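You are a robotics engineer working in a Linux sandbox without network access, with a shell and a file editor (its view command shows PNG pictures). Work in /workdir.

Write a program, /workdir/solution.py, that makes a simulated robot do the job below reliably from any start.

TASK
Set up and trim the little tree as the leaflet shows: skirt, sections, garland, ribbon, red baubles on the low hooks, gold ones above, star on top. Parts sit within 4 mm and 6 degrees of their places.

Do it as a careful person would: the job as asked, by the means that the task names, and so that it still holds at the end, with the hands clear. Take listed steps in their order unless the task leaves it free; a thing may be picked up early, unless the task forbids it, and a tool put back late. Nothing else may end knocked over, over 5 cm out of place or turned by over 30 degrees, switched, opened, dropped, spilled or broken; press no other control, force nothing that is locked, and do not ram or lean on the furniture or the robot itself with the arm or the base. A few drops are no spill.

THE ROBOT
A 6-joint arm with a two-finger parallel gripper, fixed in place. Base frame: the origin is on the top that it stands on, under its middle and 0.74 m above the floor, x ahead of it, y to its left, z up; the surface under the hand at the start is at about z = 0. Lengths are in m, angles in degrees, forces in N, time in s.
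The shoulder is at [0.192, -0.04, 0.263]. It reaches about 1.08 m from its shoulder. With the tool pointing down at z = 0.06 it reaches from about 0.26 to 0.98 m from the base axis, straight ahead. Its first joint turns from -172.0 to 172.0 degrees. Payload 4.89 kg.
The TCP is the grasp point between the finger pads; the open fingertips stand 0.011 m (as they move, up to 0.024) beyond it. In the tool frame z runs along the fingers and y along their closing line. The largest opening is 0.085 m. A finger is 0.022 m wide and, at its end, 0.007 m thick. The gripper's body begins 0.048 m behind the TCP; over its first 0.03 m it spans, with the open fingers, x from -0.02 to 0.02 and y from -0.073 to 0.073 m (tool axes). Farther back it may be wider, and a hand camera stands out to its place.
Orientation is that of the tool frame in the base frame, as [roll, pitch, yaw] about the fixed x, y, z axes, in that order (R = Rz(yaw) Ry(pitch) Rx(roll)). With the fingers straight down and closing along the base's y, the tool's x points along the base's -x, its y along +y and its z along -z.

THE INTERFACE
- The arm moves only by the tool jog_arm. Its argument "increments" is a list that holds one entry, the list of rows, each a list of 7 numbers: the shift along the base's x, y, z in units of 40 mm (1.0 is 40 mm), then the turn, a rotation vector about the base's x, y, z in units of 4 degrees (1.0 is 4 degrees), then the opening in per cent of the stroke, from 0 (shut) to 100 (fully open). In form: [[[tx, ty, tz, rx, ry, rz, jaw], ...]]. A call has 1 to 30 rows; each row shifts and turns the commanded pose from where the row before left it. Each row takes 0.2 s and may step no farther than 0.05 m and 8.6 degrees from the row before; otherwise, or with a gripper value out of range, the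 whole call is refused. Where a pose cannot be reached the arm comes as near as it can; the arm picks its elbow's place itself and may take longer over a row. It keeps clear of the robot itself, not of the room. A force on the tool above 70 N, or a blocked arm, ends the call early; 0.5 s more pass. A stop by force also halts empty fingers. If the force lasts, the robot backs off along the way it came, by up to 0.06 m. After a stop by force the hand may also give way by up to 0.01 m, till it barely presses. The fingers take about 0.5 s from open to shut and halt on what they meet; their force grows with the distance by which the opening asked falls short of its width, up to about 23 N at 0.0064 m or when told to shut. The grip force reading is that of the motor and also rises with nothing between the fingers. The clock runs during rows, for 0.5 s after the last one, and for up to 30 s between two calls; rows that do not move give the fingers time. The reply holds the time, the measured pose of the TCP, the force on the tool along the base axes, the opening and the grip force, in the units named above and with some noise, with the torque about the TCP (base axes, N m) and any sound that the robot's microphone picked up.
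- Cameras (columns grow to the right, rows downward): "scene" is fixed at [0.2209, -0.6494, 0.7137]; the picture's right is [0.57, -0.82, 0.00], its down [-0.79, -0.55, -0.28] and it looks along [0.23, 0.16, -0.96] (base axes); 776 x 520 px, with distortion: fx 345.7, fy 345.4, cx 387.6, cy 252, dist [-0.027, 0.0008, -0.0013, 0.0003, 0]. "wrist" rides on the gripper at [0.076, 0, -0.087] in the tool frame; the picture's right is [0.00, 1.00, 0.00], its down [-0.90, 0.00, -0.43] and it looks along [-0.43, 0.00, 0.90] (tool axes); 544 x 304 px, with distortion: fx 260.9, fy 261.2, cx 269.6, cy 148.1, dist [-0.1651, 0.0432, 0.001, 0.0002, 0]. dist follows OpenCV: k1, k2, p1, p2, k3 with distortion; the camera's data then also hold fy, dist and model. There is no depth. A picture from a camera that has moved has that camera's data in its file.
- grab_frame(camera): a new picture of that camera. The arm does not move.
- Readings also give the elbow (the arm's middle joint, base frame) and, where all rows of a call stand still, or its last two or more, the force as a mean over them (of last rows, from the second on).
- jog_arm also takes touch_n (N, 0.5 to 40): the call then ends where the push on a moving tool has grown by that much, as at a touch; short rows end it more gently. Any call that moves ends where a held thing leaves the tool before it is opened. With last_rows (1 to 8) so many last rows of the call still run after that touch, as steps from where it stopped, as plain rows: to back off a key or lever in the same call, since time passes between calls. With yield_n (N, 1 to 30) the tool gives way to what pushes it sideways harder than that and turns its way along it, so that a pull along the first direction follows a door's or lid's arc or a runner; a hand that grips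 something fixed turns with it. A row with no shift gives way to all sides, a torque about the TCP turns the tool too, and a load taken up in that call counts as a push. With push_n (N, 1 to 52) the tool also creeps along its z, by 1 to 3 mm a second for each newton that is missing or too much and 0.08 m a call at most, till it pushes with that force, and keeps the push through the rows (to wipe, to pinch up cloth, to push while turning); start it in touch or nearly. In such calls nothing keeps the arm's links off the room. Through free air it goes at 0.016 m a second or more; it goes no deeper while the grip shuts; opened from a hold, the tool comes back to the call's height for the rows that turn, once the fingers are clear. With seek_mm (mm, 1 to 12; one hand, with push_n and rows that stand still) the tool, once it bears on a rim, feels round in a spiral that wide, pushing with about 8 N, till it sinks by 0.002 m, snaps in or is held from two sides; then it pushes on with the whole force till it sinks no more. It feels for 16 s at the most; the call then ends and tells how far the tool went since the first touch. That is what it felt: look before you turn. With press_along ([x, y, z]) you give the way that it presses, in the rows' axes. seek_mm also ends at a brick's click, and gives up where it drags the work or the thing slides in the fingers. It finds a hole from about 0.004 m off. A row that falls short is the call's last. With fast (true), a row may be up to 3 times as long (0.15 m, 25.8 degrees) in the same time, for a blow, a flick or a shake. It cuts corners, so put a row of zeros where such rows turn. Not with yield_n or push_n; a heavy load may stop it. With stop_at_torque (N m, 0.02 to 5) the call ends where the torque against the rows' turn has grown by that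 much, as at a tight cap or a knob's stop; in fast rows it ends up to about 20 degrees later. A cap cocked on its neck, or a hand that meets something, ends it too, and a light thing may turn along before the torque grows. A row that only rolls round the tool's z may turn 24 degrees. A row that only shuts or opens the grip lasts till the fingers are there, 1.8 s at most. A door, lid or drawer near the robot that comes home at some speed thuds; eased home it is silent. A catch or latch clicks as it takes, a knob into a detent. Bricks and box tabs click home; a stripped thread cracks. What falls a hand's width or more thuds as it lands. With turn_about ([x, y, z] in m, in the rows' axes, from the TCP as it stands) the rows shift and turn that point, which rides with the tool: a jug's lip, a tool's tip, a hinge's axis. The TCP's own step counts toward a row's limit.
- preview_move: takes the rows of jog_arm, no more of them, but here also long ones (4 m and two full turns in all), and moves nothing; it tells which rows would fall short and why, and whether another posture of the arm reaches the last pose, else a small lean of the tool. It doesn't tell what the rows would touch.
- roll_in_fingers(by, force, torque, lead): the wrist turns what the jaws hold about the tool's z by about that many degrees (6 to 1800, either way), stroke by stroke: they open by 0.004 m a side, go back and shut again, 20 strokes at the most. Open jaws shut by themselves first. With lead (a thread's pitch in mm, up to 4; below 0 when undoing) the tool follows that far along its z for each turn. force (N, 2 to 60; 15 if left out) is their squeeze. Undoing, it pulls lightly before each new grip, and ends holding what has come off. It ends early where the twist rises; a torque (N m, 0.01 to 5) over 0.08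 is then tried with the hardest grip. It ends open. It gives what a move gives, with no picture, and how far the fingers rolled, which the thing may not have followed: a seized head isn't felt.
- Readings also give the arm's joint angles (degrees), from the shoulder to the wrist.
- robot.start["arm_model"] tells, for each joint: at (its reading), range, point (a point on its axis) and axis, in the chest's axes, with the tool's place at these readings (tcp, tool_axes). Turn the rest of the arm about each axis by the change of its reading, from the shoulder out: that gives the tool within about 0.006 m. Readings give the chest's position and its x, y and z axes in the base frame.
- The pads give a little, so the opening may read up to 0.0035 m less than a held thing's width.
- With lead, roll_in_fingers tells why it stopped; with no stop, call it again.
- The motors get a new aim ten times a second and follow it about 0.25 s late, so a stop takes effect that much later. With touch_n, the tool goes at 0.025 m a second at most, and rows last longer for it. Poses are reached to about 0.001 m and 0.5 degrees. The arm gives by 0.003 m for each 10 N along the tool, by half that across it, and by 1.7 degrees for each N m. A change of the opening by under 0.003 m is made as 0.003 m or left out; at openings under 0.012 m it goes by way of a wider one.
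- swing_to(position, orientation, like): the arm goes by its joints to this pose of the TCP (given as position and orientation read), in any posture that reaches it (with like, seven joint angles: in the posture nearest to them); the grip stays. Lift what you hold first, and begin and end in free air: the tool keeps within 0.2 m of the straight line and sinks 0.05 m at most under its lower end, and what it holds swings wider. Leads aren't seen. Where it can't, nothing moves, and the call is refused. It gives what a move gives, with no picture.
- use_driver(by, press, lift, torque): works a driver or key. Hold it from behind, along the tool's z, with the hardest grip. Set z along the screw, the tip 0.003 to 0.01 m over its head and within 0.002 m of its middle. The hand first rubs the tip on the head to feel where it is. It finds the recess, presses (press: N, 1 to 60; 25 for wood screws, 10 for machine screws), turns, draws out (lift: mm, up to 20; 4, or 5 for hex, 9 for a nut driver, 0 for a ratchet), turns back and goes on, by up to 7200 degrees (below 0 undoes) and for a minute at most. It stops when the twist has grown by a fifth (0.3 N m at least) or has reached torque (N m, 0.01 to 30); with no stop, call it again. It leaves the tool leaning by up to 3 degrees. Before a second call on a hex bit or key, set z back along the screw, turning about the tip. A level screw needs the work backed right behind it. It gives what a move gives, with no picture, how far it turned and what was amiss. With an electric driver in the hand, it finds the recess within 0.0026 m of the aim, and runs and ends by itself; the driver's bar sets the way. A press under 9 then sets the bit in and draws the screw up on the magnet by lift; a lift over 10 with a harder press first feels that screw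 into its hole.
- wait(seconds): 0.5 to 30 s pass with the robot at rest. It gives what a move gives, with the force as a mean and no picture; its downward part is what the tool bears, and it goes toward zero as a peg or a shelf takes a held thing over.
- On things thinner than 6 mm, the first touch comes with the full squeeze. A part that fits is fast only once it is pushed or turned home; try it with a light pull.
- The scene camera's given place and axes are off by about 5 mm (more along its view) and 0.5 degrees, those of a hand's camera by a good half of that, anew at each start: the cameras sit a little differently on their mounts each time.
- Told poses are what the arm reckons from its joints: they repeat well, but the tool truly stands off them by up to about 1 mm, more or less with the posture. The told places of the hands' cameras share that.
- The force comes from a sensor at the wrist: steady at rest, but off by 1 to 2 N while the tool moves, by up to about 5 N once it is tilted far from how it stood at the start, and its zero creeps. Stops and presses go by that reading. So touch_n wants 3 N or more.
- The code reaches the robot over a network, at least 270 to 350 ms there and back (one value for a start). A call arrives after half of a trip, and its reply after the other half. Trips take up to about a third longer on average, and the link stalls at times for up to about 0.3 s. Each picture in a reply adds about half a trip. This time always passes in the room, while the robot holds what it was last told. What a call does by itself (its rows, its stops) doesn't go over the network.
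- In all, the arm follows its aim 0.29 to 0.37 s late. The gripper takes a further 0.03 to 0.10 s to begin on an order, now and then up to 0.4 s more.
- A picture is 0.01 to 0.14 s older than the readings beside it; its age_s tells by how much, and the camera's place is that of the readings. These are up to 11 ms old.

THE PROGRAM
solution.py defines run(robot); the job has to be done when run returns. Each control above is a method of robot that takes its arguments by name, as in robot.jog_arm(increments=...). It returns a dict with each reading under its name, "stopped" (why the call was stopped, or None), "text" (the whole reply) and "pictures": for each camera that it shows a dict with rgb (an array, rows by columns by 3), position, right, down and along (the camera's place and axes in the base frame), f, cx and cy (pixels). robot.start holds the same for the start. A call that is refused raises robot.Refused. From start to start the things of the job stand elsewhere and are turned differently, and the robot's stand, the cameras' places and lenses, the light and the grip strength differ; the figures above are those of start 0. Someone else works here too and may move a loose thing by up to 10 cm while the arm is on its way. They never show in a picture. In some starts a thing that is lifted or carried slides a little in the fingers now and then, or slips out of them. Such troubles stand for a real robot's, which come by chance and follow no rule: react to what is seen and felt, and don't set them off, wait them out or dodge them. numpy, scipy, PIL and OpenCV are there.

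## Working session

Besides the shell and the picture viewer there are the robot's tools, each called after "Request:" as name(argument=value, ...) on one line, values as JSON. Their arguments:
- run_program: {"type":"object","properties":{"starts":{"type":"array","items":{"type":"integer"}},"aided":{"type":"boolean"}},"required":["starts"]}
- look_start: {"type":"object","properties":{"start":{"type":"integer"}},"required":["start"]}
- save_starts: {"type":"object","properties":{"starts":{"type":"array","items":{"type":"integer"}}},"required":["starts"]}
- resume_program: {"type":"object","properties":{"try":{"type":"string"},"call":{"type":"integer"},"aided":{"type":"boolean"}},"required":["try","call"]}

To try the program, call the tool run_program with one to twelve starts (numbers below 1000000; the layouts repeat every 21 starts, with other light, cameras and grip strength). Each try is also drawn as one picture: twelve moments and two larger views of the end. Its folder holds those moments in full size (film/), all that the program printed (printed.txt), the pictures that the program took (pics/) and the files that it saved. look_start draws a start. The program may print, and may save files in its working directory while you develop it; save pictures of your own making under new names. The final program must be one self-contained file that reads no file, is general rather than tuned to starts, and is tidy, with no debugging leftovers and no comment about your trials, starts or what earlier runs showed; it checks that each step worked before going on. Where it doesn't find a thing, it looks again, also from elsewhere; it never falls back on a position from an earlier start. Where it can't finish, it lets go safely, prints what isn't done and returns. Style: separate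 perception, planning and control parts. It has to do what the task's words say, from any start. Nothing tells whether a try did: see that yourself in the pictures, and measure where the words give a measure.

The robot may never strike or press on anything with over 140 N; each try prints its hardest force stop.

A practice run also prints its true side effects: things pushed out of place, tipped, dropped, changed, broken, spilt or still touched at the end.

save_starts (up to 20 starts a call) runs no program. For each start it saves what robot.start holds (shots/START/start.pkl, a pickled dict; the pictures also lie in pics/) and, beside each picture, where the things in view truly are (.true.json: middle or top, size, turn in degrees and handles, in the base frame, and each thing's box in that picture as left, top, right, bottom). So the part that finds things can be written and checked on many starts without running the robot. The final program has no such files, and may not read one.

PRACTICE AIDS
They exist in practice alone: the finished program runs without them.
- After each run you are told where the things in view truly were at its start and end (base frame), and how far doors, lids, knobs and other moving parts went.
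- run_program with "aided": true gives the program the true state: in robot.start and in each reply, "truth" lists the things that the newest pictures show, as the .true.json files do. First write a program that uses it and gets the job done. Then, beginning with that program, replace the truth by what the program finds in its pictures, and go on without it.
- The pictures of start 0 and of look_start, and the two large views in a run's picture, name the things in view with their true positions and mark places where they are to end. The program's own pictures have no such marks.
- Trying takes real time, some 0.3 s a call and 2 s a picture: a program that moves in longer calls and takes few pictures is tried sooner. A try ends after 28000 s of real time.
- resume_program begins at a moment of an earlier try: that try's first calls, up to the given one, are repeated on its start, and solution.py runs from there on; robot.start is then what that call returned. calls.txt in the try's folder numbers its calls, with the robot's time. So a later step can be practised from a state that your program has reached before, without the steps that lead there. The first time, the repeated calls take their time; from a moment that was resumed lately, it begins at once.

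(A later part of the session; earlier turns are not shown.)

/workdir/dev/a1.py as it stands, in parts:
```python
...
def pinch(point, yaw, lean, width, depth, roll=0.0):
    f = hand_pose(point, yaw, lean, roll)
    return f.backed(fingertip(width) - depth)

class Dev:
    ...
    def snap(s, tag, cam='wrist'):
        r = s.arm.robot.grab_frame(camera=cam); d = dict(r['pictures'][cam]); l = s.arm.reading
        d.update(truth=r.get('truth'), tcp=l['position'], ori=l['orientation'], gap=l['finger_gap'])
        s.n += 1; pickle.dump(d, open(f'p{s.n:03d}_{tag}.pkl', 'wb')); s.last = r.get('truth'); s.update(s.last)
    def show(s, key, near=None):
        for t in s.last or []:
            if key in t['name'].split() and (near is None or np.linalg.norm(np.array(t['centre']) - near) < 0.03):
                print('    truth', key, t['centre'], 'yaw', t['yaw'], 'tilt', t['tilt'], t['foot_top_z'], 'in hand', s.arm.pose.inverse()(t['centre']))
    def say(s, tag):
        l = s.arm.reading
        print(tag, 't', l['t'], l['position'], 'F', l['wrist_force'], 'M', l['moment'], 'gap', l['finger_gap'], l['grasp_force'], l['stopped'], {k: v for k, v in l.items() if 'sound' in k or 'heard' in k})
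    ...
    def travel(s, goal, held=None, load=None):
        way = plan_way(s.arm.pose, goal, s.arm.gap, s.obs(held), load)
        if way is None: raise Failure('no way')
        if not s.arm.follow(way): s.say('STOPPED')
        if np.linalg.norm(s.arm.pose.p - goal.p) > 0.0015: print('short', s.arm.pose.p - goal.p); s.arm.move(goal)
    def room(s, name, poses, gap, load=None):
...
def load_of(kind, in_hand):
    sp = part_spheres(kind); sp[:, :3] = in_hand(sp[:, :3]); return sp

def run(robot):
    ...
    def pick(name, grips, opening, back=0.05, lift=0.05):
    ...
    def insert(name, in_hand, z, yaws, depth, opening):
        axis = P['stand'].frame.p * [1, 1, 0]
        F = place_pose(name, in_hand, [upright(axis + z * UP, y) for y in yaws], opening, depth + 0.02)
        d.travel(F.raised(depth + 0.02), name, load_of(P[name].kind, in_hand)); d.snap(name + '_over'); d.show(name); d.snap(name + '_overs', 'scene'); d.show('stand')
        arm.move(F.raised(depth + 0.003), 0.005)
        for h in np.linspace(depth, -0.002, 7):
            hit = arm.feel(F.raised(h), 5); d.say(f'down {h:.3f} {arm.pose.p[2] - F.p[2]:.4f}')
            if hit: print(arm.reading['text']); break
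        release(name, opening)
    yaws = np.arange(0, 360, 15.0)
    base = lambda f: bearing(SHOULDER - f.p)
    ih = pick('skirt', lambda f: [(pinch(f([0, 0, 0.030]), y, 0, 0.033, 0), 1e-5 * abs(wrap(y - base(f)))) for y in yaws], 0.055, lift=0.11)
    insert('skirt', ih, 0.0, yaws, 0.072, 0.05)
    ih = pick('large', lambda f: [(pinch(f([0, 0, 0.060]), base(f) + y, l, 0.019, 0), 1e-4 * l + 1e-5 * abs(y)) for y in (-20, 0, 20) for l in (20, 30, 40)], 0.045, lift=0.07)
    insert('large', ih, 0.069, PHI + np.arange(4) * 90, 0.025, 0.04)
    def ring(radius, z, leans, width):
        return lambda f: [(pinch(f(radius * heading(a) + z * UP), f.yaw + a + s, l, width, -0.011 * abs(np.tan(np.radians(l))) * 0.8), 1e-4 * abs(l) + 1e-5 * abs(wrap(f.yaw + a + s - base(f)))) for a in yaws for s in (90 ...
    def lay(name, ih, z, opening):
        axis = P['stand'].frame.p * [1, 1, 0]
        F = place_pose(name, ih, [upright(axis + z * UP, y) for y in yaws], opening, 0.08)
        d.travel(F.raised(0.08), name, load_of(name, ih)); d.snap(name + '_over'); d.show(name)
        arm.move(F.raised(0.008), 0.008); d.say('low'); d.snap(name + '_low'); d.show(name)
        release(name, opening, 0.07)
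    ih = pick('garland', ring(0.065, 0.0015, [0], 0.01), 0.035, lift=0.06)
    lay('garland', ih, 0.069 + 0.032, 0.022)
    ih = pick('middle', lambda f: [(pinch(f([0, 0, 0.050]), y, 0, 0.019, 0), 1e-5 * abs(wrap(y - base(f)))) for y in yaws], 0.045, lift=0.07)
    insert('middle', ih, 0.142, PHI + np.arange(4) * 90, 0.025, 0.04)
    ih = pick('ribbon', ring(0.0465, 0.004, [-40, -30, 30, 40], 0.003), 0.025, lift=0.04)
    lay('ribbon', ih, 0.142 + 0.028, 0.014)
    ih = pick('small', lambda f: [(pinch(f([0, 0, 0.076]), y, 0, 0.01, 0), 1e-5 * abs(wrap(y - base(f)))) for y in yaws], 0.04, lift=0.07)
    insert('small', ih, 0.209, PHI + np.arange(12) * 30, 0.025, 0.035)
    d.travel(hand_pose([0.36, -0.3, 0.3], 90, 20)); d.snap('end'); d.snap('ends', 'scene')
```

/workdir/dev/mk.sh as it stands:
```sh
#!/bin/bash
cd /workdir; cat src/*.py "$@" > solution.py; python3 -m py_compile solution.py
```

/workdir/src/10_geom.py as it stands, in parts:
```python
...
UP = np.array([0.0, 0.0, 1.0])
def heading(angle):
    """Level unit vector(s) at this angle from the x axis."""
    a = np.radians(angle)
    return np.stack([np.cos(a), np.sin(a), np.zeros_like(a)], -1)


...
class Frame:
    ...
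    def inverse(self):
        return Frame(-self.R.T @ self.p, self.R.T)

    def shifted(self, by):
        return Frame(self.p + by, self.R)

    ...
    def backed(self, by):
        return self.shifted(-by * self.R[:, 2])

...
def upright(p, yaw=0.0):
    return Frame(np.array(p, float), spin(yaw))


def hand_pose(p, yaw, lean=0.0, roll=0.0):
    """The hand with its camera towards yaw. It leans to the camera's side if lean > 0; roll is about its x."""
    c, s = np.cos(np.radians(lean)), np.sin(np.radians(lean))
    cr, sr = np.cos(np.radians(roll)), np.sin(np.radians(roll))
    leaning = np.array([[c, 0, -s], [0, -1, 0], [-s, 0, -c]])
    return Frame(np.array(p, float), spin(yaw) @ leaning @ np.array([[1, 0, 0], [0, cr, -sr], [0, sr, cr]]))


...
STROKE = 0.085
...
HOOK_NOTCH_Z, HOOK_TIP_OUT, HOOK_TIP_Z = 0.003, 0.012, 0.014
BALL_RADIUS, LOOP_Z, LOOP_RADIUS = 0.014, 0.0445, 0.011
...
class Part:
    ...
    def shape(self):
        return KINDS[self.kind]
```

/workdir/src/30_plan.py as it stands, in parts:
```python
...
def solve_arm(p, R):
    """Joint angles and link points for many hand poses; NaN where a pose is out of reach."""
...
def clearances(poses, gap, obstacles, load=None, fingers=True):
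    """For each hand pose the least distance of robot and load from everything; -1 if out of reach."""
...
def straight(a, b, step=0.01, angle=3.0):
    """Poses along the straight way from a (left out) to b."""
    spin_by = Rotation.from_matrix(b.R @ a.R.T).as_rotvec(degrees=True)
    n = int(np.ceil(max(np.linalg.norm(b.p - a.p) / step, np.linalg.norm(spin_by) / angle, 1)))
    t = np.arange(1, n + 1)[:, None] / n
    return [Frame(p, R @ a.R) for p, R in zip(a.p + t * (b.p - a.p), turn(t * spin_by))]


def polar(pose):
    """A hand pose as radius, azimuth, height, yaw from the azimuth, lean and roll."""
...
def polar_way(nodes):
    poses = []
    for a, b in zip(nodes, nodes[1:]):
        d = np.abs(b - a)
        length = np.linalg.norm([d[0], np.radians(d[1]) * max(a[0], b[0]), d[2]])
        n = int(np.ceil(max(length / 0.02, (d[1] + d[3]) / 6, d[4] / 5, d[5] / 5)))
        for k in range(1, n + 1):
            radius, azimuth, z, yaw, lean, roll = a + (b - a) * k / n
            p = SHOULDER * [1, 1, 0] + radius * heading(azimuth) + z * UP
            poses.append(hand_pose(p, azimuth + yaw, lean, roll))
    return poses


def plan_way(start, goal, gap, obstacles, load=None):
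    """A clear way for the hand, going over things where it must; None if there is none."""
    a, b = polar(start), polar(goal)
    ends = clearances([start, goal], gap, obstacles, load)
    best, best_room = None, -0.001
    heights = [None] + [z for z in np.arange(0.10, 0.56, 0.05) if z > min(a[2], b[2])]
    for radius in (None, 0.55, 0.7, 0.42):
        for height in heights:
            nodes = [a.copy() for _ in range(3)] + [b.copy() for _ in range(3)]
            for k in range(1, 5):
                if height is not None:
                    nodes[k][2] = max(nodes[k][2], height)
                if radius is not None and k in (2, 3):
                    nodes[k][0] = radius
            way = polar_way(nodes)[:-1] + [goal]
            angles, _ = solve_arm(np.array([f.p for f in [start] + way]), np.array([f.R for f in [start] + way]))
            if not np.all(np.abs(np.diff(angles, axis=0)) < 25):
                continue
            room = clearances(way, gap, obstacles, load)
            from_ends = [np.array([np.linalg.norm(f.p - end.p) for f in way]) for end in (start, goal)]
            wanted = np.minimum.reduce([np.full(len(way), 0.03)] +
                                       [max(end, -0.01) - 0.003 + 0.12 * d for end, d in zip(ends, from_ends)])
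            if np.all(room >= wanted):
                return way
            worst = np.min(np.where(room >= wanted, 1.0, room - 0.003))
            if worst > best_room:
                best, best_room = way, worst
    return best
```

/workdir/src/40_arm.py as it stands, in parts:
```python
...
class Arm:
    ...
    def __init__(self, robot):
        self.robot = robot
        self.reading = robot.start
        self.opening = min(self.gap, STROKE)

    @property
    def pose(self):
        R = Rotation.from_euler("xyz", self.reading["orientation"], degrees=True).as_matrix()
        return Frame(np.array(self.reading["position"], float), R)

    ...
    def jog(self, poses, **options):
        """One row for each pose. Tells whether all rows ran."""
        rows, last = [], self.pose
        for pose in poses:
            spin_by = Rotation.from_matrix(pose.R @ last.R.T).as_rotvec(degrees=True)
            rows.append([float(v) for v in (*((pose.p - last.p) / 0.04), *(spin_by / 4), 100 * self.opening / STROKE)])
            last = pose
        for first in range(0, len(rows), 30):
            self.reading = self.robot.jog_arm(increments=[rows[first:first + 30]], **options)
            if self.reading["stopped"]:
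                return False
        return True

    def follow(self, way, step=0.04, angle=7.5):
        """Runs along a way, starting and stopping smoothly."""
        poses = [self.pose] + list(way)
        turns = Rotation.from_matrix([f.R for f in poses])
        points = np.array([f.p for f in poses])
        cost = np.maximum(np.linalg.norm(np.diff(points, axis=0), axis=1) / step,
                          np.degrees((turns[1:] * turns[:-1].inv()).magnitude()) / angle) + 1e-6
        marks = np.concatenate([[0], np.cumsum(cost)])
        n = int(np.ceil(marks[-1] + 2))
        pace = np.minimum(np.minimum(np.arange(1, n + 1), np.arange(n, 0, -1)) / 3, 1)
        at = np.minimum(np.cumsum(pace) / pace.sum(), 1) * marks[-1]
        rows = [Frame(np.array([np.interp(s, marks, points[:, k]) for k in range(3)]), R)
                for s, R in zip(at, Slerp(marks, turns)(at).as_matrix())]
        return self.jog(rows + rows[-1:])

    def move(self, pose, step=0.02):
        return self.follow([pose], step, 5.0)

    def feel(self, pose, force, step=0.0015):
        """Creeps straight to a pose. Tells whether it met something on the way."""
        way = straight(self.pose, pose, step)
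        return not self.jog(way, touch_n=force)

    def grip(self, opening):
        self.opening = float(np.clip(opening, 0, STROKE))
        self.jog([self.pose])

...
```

```bash
cd /workdir; cat runs/006_start1/printed.txt | cut -c1-200
```

```text
skirt grip [120.  -0.   0.] room 0.03341194124049454
at grip t 8.4 [0.4078, -0.6694, 0.0533] F [0.2, 0.6, -0.9] M [-0.11, 0.05, -0.01] gap 0.0552 0.0 None {}
gripped t 10.6 [0.4078, -0.6694, 0.0535] F [0.1, 0.1, -0.4] M [-0.05, 0.03, 0.0] gap 0.034 25.9 None {}
lifted t 15.8 [0.4079, -0.6692, 0.1635] F [0.2, 0.3, -1.3] M [-0.07, 0.05, -0.03] gap 0.034 25.6 None {}
    truth skirt [0.408, -0.668, 0.132] yaw 91.0 tilt 1 [0.109, 0.155] in hand [0.0008 0.0006 0.0315]
    expected [ 0.4082 -0.6682  0.11  ]
skirt place [119.   0.   0.] 0.011387607911574393
    truth skirt [0.313, -0.498, 0.114] yaw 91.0 tilt 0 [0.092, 0.136] in hand [0.0003 0.0003 0.0316]
down 0.072 0.0717 t 24.7 [0.313, -0.4986, 0.1252] F [0.4, -0.6, -0.2] M [0.08, 0.07, 0.01] gap 0.0331 23.9 None {}
down 0.060 0.0601 t 27.6 [0.3129, -0.4983, 0.1136] F [0.3, -0.1, -0.3] M [0.03, 0.06, 0.0] gap 0.0331 23.8 None {}
down 0.047 0.0476 t 30.4 [0.313, -0.4988, 0.1011] F [-0.2, -0.3, -0.2] M [0.04, -0.01, -0.01] gap 0.0331 23.9 None {}
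down 0.035 0.0350 t 33.3 [0.3131, -0.4988, 0.0885] F [-0.2, -0.1, -0.3] M [0.0, 0.0, 0.0] gap 0.0331 24.2 None {}
down 0.023 0.0223 t 36.2 [0.3131, -0.4987, 0.0758] F [0.5, -0.1, -0.4] M [0.01, 0.08, -0.01] gap 0.0331 24.5 None {}
down 0.010 0.0106 t 38.9 [0.3129, -0.4992, 0.0641] F [-0.5, 0.3, -0.8] M [-0.06, -0.05, 0.0] gap 0.0331 23.4 None {}
down -0.002 0.0045 t 41.0 [0.3129, -0.4984, 0.058] F [-0.2, -0.9, 0.1] M [0.09, 0.01, -0.01] gap 0.0331 24.2 stopped in row 6: the force on the tool changed by as much as was asked; the commanded pose
t: 41.0
position: [0.3129, -0.4984, 0.058]
orientation: [179.9, -0.1, 118.7]
wrist_force: [-0.2, -0.9, 0.1]
moment: [0.09, 0.01, -0.01]
finger_gap: 0.0331
grasp_force: 24.2
joint angles: [-77.0, 31.6, 0.0, 114.2, 145.8, 90.0, -15.8]
elbow: [0.1171, -0.2163, 0.625]
joints allow a turn about the tool's z of: [190.0, -160.0]
chest position: [-0.0001, -0.0, 0.2629]
chest axes: [[1.0, 0.0, 0.0], [0.0, 1.0, 0.0], [0.0, 0.0, 1.0]]
stopped in row 6: the force on the tool changed by as much as was asked; the commanded pose now lies on the row's line, as far along as the tool got
released t 42.5 [0.3129, -0.4984, 0.058] F [0.4, -0.6, 0.2] M [0.08, 0.08, -0.02] gap 0.0504 0.1 None {}
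    truth skirt [0.313, -0.498, 0.023] yaw 91.0 tilt 0 [0.001, 0.045] in hand [-0.      0.0003  0.0846]
    truth stand [0.313, -0.498, 0.047] yaw 68.0 tilt 0 [0.0, 0.094] in hand [0.     0.0002 0.0606]
large grip [105.  20.   0.] room 0.06023861523731186
at grip t 54.9 [0.3012, -0.903, 0.0835] F [1.0, 0.5, 0.1] M [-0.08, 0.14, -0.06] gap 0.0453 0.0 None {}
gripped t 56.4 [0.3012, -0.903, 0.0837] F [0.8, 0.3, -0.4] M [-0.23, 0.07, -0.02] gap 0.0189 26.2 None {}
lifted t 60.8 [0.3021, -0.9028, 0.1523] F [0.6, 0.5, -2.2] M [-0.15, 0.08, -0.04] gap 0.0189 25.8 None {}
    truth large [0.305, -0.91, 0.116] yaw 99.0 tilt 1 [0.063, 0.169] in hand [0.005  0.0009 0.0368]
    expected [ 0.3056 -0.9103  0.0691]
large place [141.  20.   1.] 0.04051996391799237
    truth large [0.313, -0.499, 0.16] yaw 135.0 tilt 0 [0.108, 0.212] in hand [0.0048 0.0003 0.0383]
    truth stand [0.313, -0.498, 0.047] yaw 68.0 tilt 0 [0.0, 0.094] in hand [0.0444 0.002  0.1441]
down 0.025 0.0250 t 70.7 [0.3059, -0.4934, 0.1772] F [1.0, 0.3, -1.9] M [-0.07, 0.12, -0.05] gap 0.0189 25.5 None {}
down 0.021 0.0203 t 72.5 [0.3063, -0.4928, 0.1725] F [2.1, 0.8, -2.4] M [-0.01, 0.13, -0.05] gap 0.0189 25.9 None {}
down 0.016 0.0165 t 74.2 [0.3065, -0.4927, 0.1687] F [2.9, 3.0, -2.7] M [-0.06, -0.05, -0.05] gap 0.0189 25.3 None {}
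down 0.011 0.0114 t 76.1 [0.3064, -0.4928, 0.1636] F [2.7, 2.9, -1.2] M [0.05, -0.2, -0.01] gap 0.0189 26.2 None {}
down 0.007 0.0068 t 77.7 [0.3062, -0.4929, 0.159] F [3.8, 3.4, -0.5] M [0.12, -0.15, 0.0] gap 0.0189 26.1 None {}
down 0.002 0.0026 t 79.4 [0.3062, -0.4928, 0.1548] F [4.8, 3.9, -0.6] M [0.15, -0.06, -0.04] gap 0.0189 25.6 None {}
down -0.002 0.0021 t 81.1 [0.306, -0.4934, 0.1543] F [3.5, 3.3, -2.0] M [0.09, -0.09, -0.02] gap 0.0189 25.8 stopped in row 4: the force on the tool changed by as much as was asked; the commanded pose
t: 81.1
position: [0.306, -0.4934, 0.1543]
orientation: [-179.7, 19.9, 141.0]
wrist_force: [3.5, 3.3, -2.0]
moment: [0.09, -0.09, -0.02]
finger_gap: 0.0189
grasp_force: 25.8
joint angles: [-83.8, 17.0, 0.0, 125.9, 157.6, 76.3, -43.0]
elbow: [0.08, -0.123, 0.669]
joints allow a turn about the tool's z of: [210.0, -130.0]
chest position: [-0.0001, -0.0, 0.2629]
chest axes: [[1.0, 0.0, 0.0], [0.0, 1.0, 0.0], [0.0, 0.0, 1.0]]
stopped in row 4: the force on the tool changed by as much as was asked; the commanded pose now lies on the row's line, as far along as the tool got
released t 83.0 [0.3061, -0.4934, 0.1542] F [0.8, 0.5, -1.3] M [-0.12, 0.07, -0.05] gap 0.04 0.2 None {}
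    truth large [0.313, -0.498, 0.117] yaw 135.0 tilt 0 [0.065, 0.168] in hand [0.0043 0.0034 0.088 ]
    truth stand [0.313, -0.498, 0.047] yaw 68.0 tilt 0 [0.0, 0.094] in hand [0.0279 0.0043 0.1539]
garland grip [106.  -0.   0.] room 0.0028425740997678126
at grip t 95.2 [0.2936, -0.6414, 0.0262] F [0.0, 0.0, -0.1] M [-0.01, 0.04, 0.01] gap 0.0352 0.0 None {}
gripped t 96.7 [0.2936, -0.6413, 0.0262] F [0.1, 0.3, 0.1] M [-0.04, 0.05, 0.0] gap 0.0115 25.7 None {}
lifted t 100.9 [0.2937, -0.641, 0.0849] F [0.2, 0.1, -0.8] M [-0.02, 0.04, 0.0] gap 0.0115 26.3 None {}
    truth garland [0.233, -0.659, 0.064] yaw 92.0 tilt 0 [0.057, 0.071] in hand [-0.0006 -0.0634  0.0207]
    expected [ 0.2311 -0.6587  0.0587]
garland place [105.  -0.  -0.] -0.004346883846759677
Traceback (most recent call last):
  File "solution.py", line 558, in run
    lay('garland', ih, 0.069 + 0.032, 0.022)
    ~~~^^^^^^^^^^^^^^^^^^^^^^^^^^^^^^^^^^^^^
  File "solution.py", line 554, in lay
    d.travel(F.raised(0.08), name, load_of(name, ih)); d.snap(name + '_over'); d.show(name)
    ~~~~~~~~^^^^^^^^^^^^^^^^^^^^^^^^^^^^^^^^^^^^^^^^^
  File "solution.py", line 497, in travel
    if way is None: raise Failure('no way')
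                    ^^^^^^^^^^^^^^^^^^^^^^^
<run_path>.Failure: no way
```

```bash
cd /workdir; python3 - <<'EOF'
s=open('src/30_plan.py').read()
a=s.index('def plan_way')
s=s[:a]+'''def candidate_ways(start, goal):
    """Nodes of ways from start to goal: plain ones first, then ones that sidestep at their ends."""
    a, b = polar(start), polar(goal)
    heights = [0.0] + [z for z in np.arange(0.10, 0.56, 0.05) if z > min(a[2], b[2])]

    def nodes(first, last, height, radius):
        over = [first.copy(), first.copy(), last.copy(), last.copy()]
        for k, node in enumerate(over):
            node[2] = max(node[2], height)
            if radius and k in (1, 2):
                node[0] = radius
        return [a, first, *over, last, b]

    def sidestep(pose, rng):
        if rng.random() < 0.3:
            return polar(pose)
        return polar(pose.shifted(rng.uniform(0.02, 0.09) * heading(rng.uniform(0, 360)) + rng.uniform(0, 0.03) * UP))

    for radius in (0, 0.55):
        for height in heights:
            yield nodes(a, b, height, radius)
    rng = np.random.default_rng(0)
    for _ in range(250):
        yield nodes(sidestep(start, rng), sidestep(goal, rng), rng.choice(heights), rng.choice([0, 0, 0.42, 0.55, 0.7]))


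def plan_way(start, goal, gap, obstacles, load=None):
    """A clear way for the hand, going over or round things where it must; None if there is none."""
    ends = clearances([start, goal], gap, obstacles, load)
    best, best_room = None, -0.001
    for tried, nodes in enumerate(candidate_ways(start, goal)):
        way = polar_way(nodes)[:-1] + [goal]
        points = np.array([f.p for f in [start] + way])
        angles, _ = solve_arm(points, np.array([f.R for f in [start] + way]))
        if not np.all(np.abs(np.diff(angles, axis=0)) < 25):
            continue
        room = clearances(way, gap, obstacles, load)
        near_ends = [max(end_room, -0.01) - 0.003 + 0.1 * np.linalg.norm(points[1:] - end.p, axis=1)
                     for end_room, end in zip(ends, (start, goal))]
        enough = room >= np.minimum(np.minimum(*near_ends), 0.03)
        if enough.all():
            return way
        if room[~enough].min() > best_room:
            best, best_room = way, room[~enough].min()
        if tried > 60 and best_room > 0.012:
            break
    return best

'''
s=s.replace("max(length / 0.02,","max(length / 0.012,")
open('src/30_plan.py','w').write(s)
s=open('src/40_arm.py').read()
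s=s.replace("        self.opening = min(self.gap, STROKE)\n","        self.opening = min(self.gap, STROKE)\n        self.aim = self.pose\n")
s=s.replace("rows, last = [], self.pose","rows, last = [], self.aim")
s=s.replace("""            if self.reading["stopped"]:
                return False
        return True
""","""            if self.reading["stopped"]:
                self.aim = self.pose
                return False
        self.aim = last
        return True
""")
s=s.replace("poses = [self.pose] + list(way)","poses = [self.aim] + list(way)").replace("straight(self.pose, pose, step)","straight(self.aim, pose, step)").replace("self.jog([self.pose])","self.jog([self.aim])")
s=s.replace('''    def move(self''','''    def reckon(self):
        """In free air the measured pose is the commanded one: this takes out what has crept in."""
        self.aim = self.pose

    def move(self''')
open('src/40_arm.py','w').write(s)
s=open('dev/a1.py').read()
s=s.replace("print('short', s.arm.pose.p - goal.p); s.arm.move(goal)","print('short', s.arm.pose.p - goal.p); s.arm.reckon(); s.arm.move(goal)\n        s.arm.reckon()")
s=s.replace("ih = pick('garland', ring(0.065, 0.0015, [0], 0.01), 0.035, lift=0.06)","ih = pick('garland', ring(0.065, 0.0015, [0], 0.01), 0.035, lift=0.02)")
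s=s.replace("0.025, lift=0.04)","0.025, lift=0.02)").replace("0.045, lift=0.07","0.045, lift=0.02").replace("lift=0.11","lift=0.02").replace("0.04, lift=0.07","0.04, lift=0.02")
s=s.replace("insert('large', ih, 0.069","insert('large', ih, 0.070").replace("0.069 + 0.032","0.070 + 0.032").replace("0.142","0.144").replace("0.209","0.212")
s=s.replace("np.linspace(depth, -0.002, 7)","np.linspace(depth, -0.002, 4)").replace("if hit: print(arm.reading['text']); break","if hit: break")
s=s.replace("    d.travel(hand_pose([0.36","""    d.show('skirt'); d.show('garland'); d.show('ribbon')
    def hang(name, section, k):
        lean = 33 if section == 'large' else 25
        ih = pick(name, lambda f: [(pinch(f([0, 0, 0.014]), f.yaw + s, lean, 0.028, 0.006), 0) for s in (90, -90)], 0.036, lift=0.02)
        sec = P[section]; a = PHI + 90 * k; out = heading(a)
        notch = sec.frame.p + sec.shape.hook * out + HOOK_NOTCH_Z * UP
        def loop_at(c):
            F = [upright(c - LOOP_Z * UP, a + s) @ ih.inverse() for s in (90, -90)]
            return max(F, key=lambda f: f.R[:, 0] @ out)
        tip = notch + HOOK_TIP_OUT * out + 0.011 * UP
        way = [loop_at(tip + 0.02 * out), loop_at(tip + 0.002 * out), loop_at(notch + 0.002 * UP), loop_at(notch - 0.008 * UP)]
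        print(name, 'room', d.room(name, way, 0.036))
        d.travel(way[0], name, load_of('bauble', ih)); d.snap(name + '_over'); d.show(name[:-1], (arm.pose @ ih).p + 0.028 * UP)
        arm.follow(way[1:], 0.004); d.say('threaded'); d.snap(name + '_thread')
        P[name].frame = arm.pose @ ih
        arm.grip(0.04); arm.move(arm.aim.backed(0.05), 0.008); d.snap(name + '_done'); d.show(name[:-1], notch - 0.027 * UP); print('    notch', notch); d.show(section)
    for k in range(4): hang(f'red{k+1}', 'large', k)
    for k in range(4): hang(f'gold{k+1}', 'middle', k)
    ih = pick('star', lambda f: [(pinch(f([0, 0, 0.014]), f.yaw + s, -60, 0.018, 0.004), 0) for s in (90, -90)], 0.028, lift=0.035)
    insert('star', ih, P['small'].frame.p[2] + 0.084, PHI + np.arange(4) * 90, 0.02, 0.026)
    d.travel(hand_pose([0.36""")
open('dev/a1.py','w').write(s)
EOF
dev/mk.sh dev/a1.py
```

```text
(no output)
```

Request:
run_program(starts=[1], aided=true)

```text
start 1: the program crashed; ended at 269 s after 130 calls; force stops 0; side effects: none; picture: runs/007_start1/film.png
truly, at the start (base frame, m): little tree stand middle [0.313, -0.498, 0.047], turned 68.0 degrees; mini red bauble middle [0.255, -0.326, 0.034], turned 88.0 degrees; mini red bauble middle [0.257, -0.281, 0.034], turned 88.0 degrees; large tree section middle [0.304, -0.911, 0.047], turned 99.0 degrees; mini red bauble middle [0.259, -0.235, 0.034], turned 88.0 degrees; mini red bauble middle [0.26, -0.189, 0.034], turned 88.0 degrees; small tree section middle [0.456, -0.054, 0.05], turned 88.0 degrees; mini gold bauble middle [0.209, -0.325, 0.034], turned 88.0 degrees; mini gold bauble middle [0.211, -0.279, 0.034], turned 88.0 degrees; wired bead garland middle [0.231, -0.659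, 0.005], turned 91.0 degrees; mini gold bauble middle [0.213, -0.233, 0.034], turned 88.0 degrees; mini gold bauble middle [0.214, -0.187, 0.034], turned 88.0 degrees; middle tree section middle [0.43, -0.266, 0.044], turned 90.0 degrees; wired ribbon hoop middle [0.293, -0.023, 0.009], turned 82.0 degrees; star topper middle [0.239, -0.138, 0.049], turned 88.0 degrees; little tree skirt middle [0.408, -0.669, 0.022], turned 91.0 degrees
truly, at the end (base frame, m): little tree stand middle [0.313, -0.498, 0.047], turned 68.0 degrees; mini red bauble middle [0.399, -0.413, 0.051], turned 133.0 degrees; mini red bauble middle [0.257, -0.282, 0.034], turned 88.0 degrees; large tree section middle [0.313, -0.498, 0.117], turned 135.0 degrees; mini red bauble middle [0.259, -0.236, 0.034], turned 88.0 degrees; mini red bauble middle [0.26, -0.19, 0.034], turned 88.0 degrees; small tree section middle [0.314, -0.498, 0.262], turned 75.0 degrees; mini gold bauble middle [0.209, -0.326, 0.034], turned 88.0 degrees; mini gold bauble middle [0.211, -0.28, 0.034], turned 88.0 degrees; wired bead garland middle [0.314, -0.498, 0.109], turned 91.0 degrees; mini gold bauble middle [0.213, -0.234, 0.034], turned 88.0 degrees; mini gold bauble middle [0.214, -0.188, 0.034], turned 88.0 degrees; middle tree section middle [0.313, -0.498, 0.188], turned 45.0 degrees; wired ribbon hoop middle [0.32, -0.502, 0.184], turned 83.0 degrees; star topper middle [0.239, -0.139, 0.049], turned 88.0 degrees; little tree skirt middle [0.314, -0.498, 0.023], turned 90.0 degrees
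] yaw 91.0 tilt 0 [0.102, 0.117] in hand [ 0.0016 -0.0004  0.2531]
    truth ribbon [0.32, -0.502, 0.184] yaw 83.0 tilt 5 [0.17, 0.199] in hand [-0.0061 -0.001   0.1781]
red1 grip [-2. 33.  0.] room -0.00506591207438081
at grip t 230.3 [0.2651, -0.3272, 0.0352] F [-0.6, -1.9, 2.6] M [0.22, -0.25, -0.11] gap 0.0347 0.1 None {}
gripped t 231.8 [0.2653, -0.3272, 0.0355] F [0.1, -1.4, 3.5] M [0.21, -0.22, -0.11] gap 0.0281 26.2 None {}
lifted t 235.4 [0.2653, -0.327, 0.0552] F [-1.1, -1.1, 2.6] M [0.11, -0.3, -0.06] gap 0.0281 26.2 None {}
    truth red [0.255, -0.328, 0.054] yaw 88.0 tilt 4 [0.025, 0.083] in hand [-0.008   0.0013  0.0066]
    expected [ 0.2554 -0.3265  0.0257]
red1 room [0.0268 0.0171 0.0141 0.0143]
    truth red [0.424, -0.39, 0.068] yaw 134.0 tilt 4 [0.04, 0.097] in hand [-0.0083  0.0014  0.007 ]
threaded t 245.9 [0.4072, -0.4033, 0.0514] F [1.2, -0.6, 2.6] M [0.19, 0.02, -0.06] gap 0.0281 25.2 None {}
    truth red [0.399, -0.413, 0.051] yaw 133.0 tilt 1 [0.023, 0.079] in hand [-0.0114  0.001   0.0569]
    notch [ 0.4007 -0.4103  0.0735]
    truth large [0.313, -0.498, 0.117] yaw 135.0 tilt 0 [0.065, 0.168] in hand [-0.1488 -0.0001  0.0672]
red2 grip [178.  33.  -0.] room 0.0011579650292867097
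at grip t 262.9 [0.2218, -0.2797, 0.0772] F [2.1, 0.5, -3.6] M [-0.06, -0.02, -0.05] gap 0.0363 0.0 None {}
gripped t 264.4 [0.2218, -0.2796, 0.0772] F [2.0, 0.4, -3.0] M [-0.04, 0.0, -0.05] gap 0.0 19.9 None {}
lifted t 268.0 [0.2219, -0.2792, 0.0969] F [1.8, 1.3, -4.2] M [-0.15, -0.1, -0.15] gap 0.0 18.5 None {}
    truth red [0.257, -0.282, 0.034] yaw 88.0 tilt 0 [0.006, 0.062] in hand [ 0.0046 -0.0016  0.0719]
    expected [ 0.2571 -0.2803  0.0257]
red2 room [-1.      0.0056  0.0045  0.0045]
Traceback (most recent call last):
  File "solution.py", line 608, in run
    for k in range(4): hang(f'red{k+1}', 'large', k)
                       ~~~~^^^^^^^^^^^^^^^^^^^^^^^^^
  File "solution.py", line 604, in hang
    d.travel(way[0], name, load_of('bauble', ih)); d.snap(name + '_over'); d.show(name[:-1], (arm.pose @ ih).p + 0.028 * UP)
    ~~~~~~~~^^^^^^^^^^^^^^^^^^^^^^^^^^^^^^^^^^^^^
  File "solution.py", line 523, in travel
    if way is None: raise Failure('no way')
                    ^^^^^^^^^^^^^^^^^^^^^^^
<run_path>.Failure: no way
```

```bash
cd /workdir; cat runs/007_start1/printed.txt | cut -c1-150 | sed 's/None {}//' | sed -n '15,200p'
```

```text
    truth stand [0.313, -0.498, 0.047] yaw 68.0 tilt 0 [0.0, 0.094] in hand [ 0.0004 -0.0006  0.0582]
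large grip [105.  20.   0.] room 0.06023861523731186
at grip t 50.6 [0.3021, -0.9029, 0.0828] F [1.1, 0.6, 0.0] M [-0.09, 0.16, -0.05] gap 0.0449 0.0 
gripped t 52.8 [0.302, -0.9029, 0.0832] F [1.3, 1.3, 0.6] M [-0.12, 0.2, -0.09] gap 0.0189 26.1 
lifted t 56.4 [0.3021, -0.9032, 0.1026] F [1.0, 0.1, -1.4] M [-0.04, 0.15, -0.07] gap 0.0189 25.7 
    truth large [0.305, -0.911, 0.066] yaw 99.0 tilt 0 [0.014, 0.117] in hand [0.0047 0.0007 0.0372]
    expected [ 0.3041 -0.9113  0.0199]
large place [141.  20.  -0.] 0.041378147507291976
    truth large [0.313, -0.498, 0.16] yaw 135.0 tilt 0 [0.109, 0.212] in hand [ 0.0049 -0.0002  0.0374]
    truth stand [0.313, -0.498, 0.047] yaw 68.0 tilt 0 [0.0, 0.094] in hand [ 0.0431 -0.0004  0.1437]
down 0.025 0.0257 t 66.5 [0.3065, -0.4926, 0.1784] F [1.2, 0.7, -2.7] M [-0.14, 0.1, -0.06] gap 0.0189 25.4 
down 0.016 0.0166 t 68.8 [0.3069, -0.4927, 0.1693] F [1.3, 0.6, -2.8] M [-0.12, 0.11, -0.06] gap 0.0189 25.8 
down 0.007 0.0077 t 71.3 [0.3068, -0.4929, 0.1604] F [1.9, 0.7, -2.2] M [-0.14, 0.23, -0.08] gap 0.0189 25.6 
down -0.002 0.0012 t 73.9 [0.3069, -0.4929, 0.1539] F [1.3, 0.8, -1.1] M [-0.13, 0.08, -0.05] gap 0.0189 25.8 stopped in row 7: the force on the tool 
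released t 75.4 [0.3069, -0.4929, 0.1539] F [1.3, 0.5, -1.5] M [-0.12, 0.13, -0.06] gap 0.04 0.0 
    truth large [0.313, -0.498, 0.117] yaw 135.0 tilt 0 [0.065, 0.168] in hand [0.0045 0.0001 0.0873]
    truth stand [0.313, -0.498, 0.047] yaw 68.0 tilt 0 [0.0, 0.094] in hand [0.0283 0.     0.1531]
garland grip [106.  -0.   0.] room 0.0028425740997678126
at grip t 87.6 [0.2929, -0.6413, 0.027] F [0.4, 0.2, 0.0] M [-0.03, 0.09, 0.0] gap 0.0352 0.0 
gripped t 89.1 [0.2929, -0.6413, 0.0271] F [-0.3, 0.2, 0.5] M [-0.02, -0.03, 0.0] gap 0.0113 26.4 
lifted t 92.7 [0.2932, -0.6413, 0.0461] F [0.1, -0.1, -1.3] M [0.01, 0.04, -0.01] gap 0.0113 25.6 
    truth garland [0.233, -0.659, 0.024] yaw 92.0 tilt 0 [0.017, 0.032] in hand [-0.0003 -0.0628  0.0219]
    expected [ 0.2313 -0.659   0.019 ]
garland place [105.   0.  -0.] -0.0028608431168951906
    truth garland [0.315, -0.498, 0.188] yaw 91.0 tilt 0 [0.18, 0.195] in hand [-0.0001 -0.0626  0.0215]
low t 102.3 [0.3752, -0.4813, 0.1368] F [0.7, -0.1, -0.5] M [0.03, 0.09, 0.01] gap 0.0113 25.9 
    truth garland [0.315, -0.498, 0.115] yaw 91.0 tilt 0 [0.108, 0.122] in hand [-0.0004 -0.0625  0.0216]
released t 104.4 [0.3753, -0.4813, 0.1368] F [0.4, -0.3, -0.1] M [0.04, 0.08, 0.01] gap 0.0223 0.0 
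    truth garland [0.314, -0.498, 0.109] yaw 91.0 tilt 0 [0.102, 0.117] in hand [ 0.0001 -0.0639  0.0974]
    truth stand [0.313, -0.498, 0.047] yaw 68.0 tilt 0 [0.0, 0.094] in hand [ 0.0006 -0.0651  0.1594]
middle grip [150.  -0.   0.] room 0.05302634287525046
at grip t 116.0 [0.4302, -0.266, 0.0747] F [0.1, 0.0, 0.1] M [-0.01, 0.02, 0.01] gap 0.0453 0.0 
gripped t 117.6 [0.4302, -0.266, 0.0748] F [0.3, 0.1, 0.4] M [-0.04, 0.07, 0.01] gap 0.0189 26.2 
lifted t 121.3 [0.4304, -0.2662, 0.0945] F [0.0, 0.4, -1.0] M [-0.04, 0.01, 0.0] gap 0.0189 25.7 
    truth middle [0.43, -0.266, 0.063] yaw 90.0 tilt 0 [0.015, 0.112] in hand [0.0003 0.0001 0.0315]
    expected [ 0.4302 -0.266   0.0202]
middle place [105.  -0.   0.] 0.034574550830140494
    truth middle [0.313, -0.498, 0.232] yaw 45.0 tilt 0 [0.182, 0.281] in hand [0.0003 0.0001 0.031 ]
down 0.025 0.0250 t 131.4 [0.3132, -0.4985, 0.2433] F [0.1, 0.6, -0.2] M [-0.1, 0.02, 0.03] gap 0.0189 25.5 
down 0.016 0.0160 t 133.7 [0.3132, -0.4987, 0.2343] F [-0.3, 0.1, -1.0] M [-0.03, -0.02, 0.01] gap 0.0189 25.7 
down 0.007 0.0071 t 136.2 [0.3129, -0.498, 0.2254] F [0.2, -0.3, -0.8] M [0.0, 0.03, 0.02] gap 0.0189 25.9 
down -0.002 0.0004 t 138.7 [0.3131, -0.4983, 0.2187] F [-0.2, -0.3, 0.7] M [0.02, 0.0, 0.02] gap 0.0189 26.2 stopped in row 7: the force on the tool c
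released t 140.2 [0.3131, -0.4983, 0.2187] F [-0.1, -0.2, -0.1] M [0.02, 0.01, 0.02] gap 0.04 0.1 
    truth middle [0.313, -0.498, 0.188] yaw 45.0 tilt 0 [0.139, 0.236] in hand [0.0003 0.0001 0.081 ]
ribbon grip [172. -30.  -0.] room 0.004666495460772031
at grip t 154.5 [0.3144, 0.0203, 0.0292] F [-0.9, -1.0, 2.2] M [0.1, -0.23, -0.03] gap 0.0248 0.1 
gripped t 156.0 [0.3145, 0.0203, 0.0293] F [-1.3, -2.1, 2.5] M [0.21, -0.3, -0.14] gap 0.0037 21.7 
lifted t 159.6 [0.3143, 0.0201, 0.0489] F [-1.1, -1.3, 2.3] M [0.14, -0.27, -0.07] gap 0.0037 21.9 
    truth ribbon [0.301, -0.022, 0.048] yaw 92.0 tilt 22 [0.015, 0.08] in hand [ 0.0058 -0.0436  0.0044]
    expected [ 0.2927 -0.0232  0.0196]
ribbon place [165. -30.   0.] -0.0036157675317370188
    truth ribbon [0.322, -0.499, 0.279] yaw 85.0 tilt 22 [0.248, 0.311] in hand [ 0.0053 -0.0439  0.0047]
low t 170.0 [0.3395, -0.4578, 0.2095] F [-0.6, -1.3, 2.0] M [0.12, -0.2, -0.06] gap 0.0037 22.1 
    truth ribbon [0.322, -0.498, 0.209] yaw 85.0 tilt 22 [0.177, 0.24] in hand [ 0.0051 -0.0434  0.0036]
released t 172.2 [0.3395, -0.4579, 0.2096] F [-0.7, -1.4, 2.3] M [0.12, -0.22, -0.07] gap 0.014 0.0 
    truth ribbon [0.32, -0.502, 0.184] yaw 83.0 tilt 5 [0.169, 0.199] in hand [-0.0061 -0.0473  0.0958]
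small grip [165.  -0.   0.] room 0.06964467204334278
at grip t 185.0 [0.4566, -0.054, 0.1006] F [0.1, 0.0, -0.4] M [0.01, 0.04, 0.01] gap 0.04 0.1 
gripped t 186.7 [0.4566, -0.054, 0.1007] F [0.3, -0.3, -0.2] M [0.05, 0.05, 0.01] gap 0.0099 25.2 
lifted t 190.3 [0.4564, -0.0539, 0.1209] F [0.2, -0.4, -1.0] M [0.06, 0.04, 0.01] gap 0.0099 25.5 
    truth small [0.456, -0.054, 0.07] yaw 88.0 tilt 0 [0.015, 0.124] in hand [ 0.0005 -0.0001  0.0509]
    expected [ 0.4557 -0.0537  0.0207]
small place [152.   0.   0.] 0.056248876861966945
    truth small [0.313, -0.498, 0.306] yaw 75.0 tilt 0 [0.251, 0.361] in hand [0.0012 0.0003 0.0513]
down 0.025 0.0248 t 201.5 [0.3137, -0.4974, 0.337] F [-0.6, 0.6, -0.5] M [-0.09, -0.06, 0.01] gap 0.0099 25.3 
down 0.016 0.0160 t 203.9 [0.3139, -0.4977, 0.3282] F [0.1, 0.3, 0.0] M [-0.05, 0.03, 0.02] gap 0.0099 25.4 
down 0.007 0.0069 t 206.4 [0.3141, -0.4978, 0.3191] F [-0.1, 0.1, -0.6] M [0.0, 0.0, 0.01] gap 0.0099 25.6 
down -0.002 0.0002 t 208.9 [0.3139, -0.498, 0.3124] F [-0.5, 0.1, 3.5] M [0.14, 0.02, 0.01] gap 0.0099 25.7 
released t 210.8 [0.3139, -0.498, 0.3124] F [-0.1, -0.4, -0.6] M [0.07, 0.02, 0.02] gap 0.0347 0.1 
    truth small [0.314, -0.498, 0.262] yaw 75.0 tilt 0 [0.207, 0.316] in hand [ 0.0005 -0.0004  0.1001]
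    truth skirt [0.314, -0.498, 0.023] yaw 90.0 tilt 0 [0.001, 0.045] in hand [ 0.0022 -0.0004  0.3391]
    truth garland [0.314, -0.498, 0.109] yaw 91.0 tilt 0 [0.102, 0.117] in hand [ 0.0016 -0.0004  0.2531]
    truth ribbon [0.32, -0.502, 0.184] yaw 83.0 tilt 5 [0.17, 0.199] in hand [-0.0061 -0.001   0.1781]
red1 grip [-2. 33.  0.] room -0.00506591207438081
at grip t 230.3 [0.2651, -0.3272, 0.0352] F [-0.6, -1.9, 2.6] M [0.22, -0.25, -0.11] gap 0.0347 0.1 
gripped t 231.8 [0.2653, -0.3272, 0.0355] F [0.1, -1.4, 3.5] M [0.21, -0.22, -0.11] gap 0.0281 26.2 
lifted t 235.4 [0.2653, -0.327, 0.0552] F [-1.1, -1.1, 2.6] M [0.11, -0.3, -0.06] gap 0.0281 26.2 
    truth red [0.255, -0.328, 0.054] yaw 88.0 tilt 4 [0.025, 0.083] in hand [-0.008   0.0013  0.0066]
    expected [ 0.2554 -0.3265  0.0257]
red1 room [0.0268 0.0171 0.0141 0.0143]
    truth red [0.424, -0.39, 0.068] yaw 134.0 tilt 4 [0.04, 0.097] in hand [-0.0083  0.0014  0.007 ]
threaded t 245.9 [0.4072, -0.4033, 0.0514] F [1.2, -0.6, 2.6] M [0.19, 0.02, -0.06] gap 0.0281 25.2 
    truth red [0.399, -0.413, 0.051] yaw 133.0 tilt 1 [0.023, 0.079] in hand [-0.0114  0.001   0.0569]
    notch [ 0.4007 -0.4103  0.0735]
    truth large [0.313, -0.498, 0.117] yaw 135.0 tilt 0 [0.065, 0.168] in hand [-0.1488 -0.0001  0.0672]
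red2 grip [178.  33.  -0.] room 0.0011579650292867097
at grip t 262.9 [0.2218, -0.2797, 0.0772] F [2.1, 0.5, -3.6] M [-0.06, -0.02, -0.05] gap 0.0363 0.0 
gripped t 264.4 [0.2218, -0.2796, 0.0772] F [2.0, 0.4, -3.0] M [-0.04, 0.0, -0.05] gap 0.0 19.9 
lifted t 268.0 [0.2219, -0.2792, 0.0969] F [1.8, 1.3, -4.2] M [-0.15, -0.1, -0.15] gap 0.0 18.5 
    truth red [0.257, -0.282, 0.034] yaw 88.0 tilt 0 [0.006, 0.062] in hand [ 0.0046 -0.0016  0.0719]
    expected [ 0.2571 -0.2803  0.0257]
red2 room [-1.      0.0056  0.0045  0.0045]
Traceback (most recent call last):
  File "solution.py", line 608, in run
    for k in range(4): hang(f'red{k+1}', 'large', k)
                       ~~~~^^^^^^^^^^^^^^^^^^^^^^^^^
  File "solution.py", line 604, in hang
    d.travel(way[0], name, load_of('bauble', ih)); d.snap(name + '_over'); d.show(name[:-1], (arm.pose @ ih).p + 0.028 * UP)
    ~~~~~~~~^^^^^^^^^^^^^^^^^^^^^^^^^^^^^^^^^^^^^
  File "solution.py", line 523, in travel
    if way is None: raise Failure('no way')
                    ^^^^^^^^^^^^^^^^^^^^^^^
<run_path>.Failure: no way
```

```bash
cd /workdir; grep -n short runs/007_start1/printed.txt; ls runs/007_start1/*.pkl | wc -l; python3 dev/sheet.py runs/007_start1/p*{skirt_pre,skirt_held,skirt_over,skirt_done,large_pre,large_held,large_over,large_done,garland_held,garland_over,garland_done,middle_over,ribbon_pre,ribbon_held,ribbon_done,small_over,red1_pre,red1_held,red1_over,red1_thread,red1_done}.pkl -s 1 -c 3 -g 0.8
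```

```text
37
```

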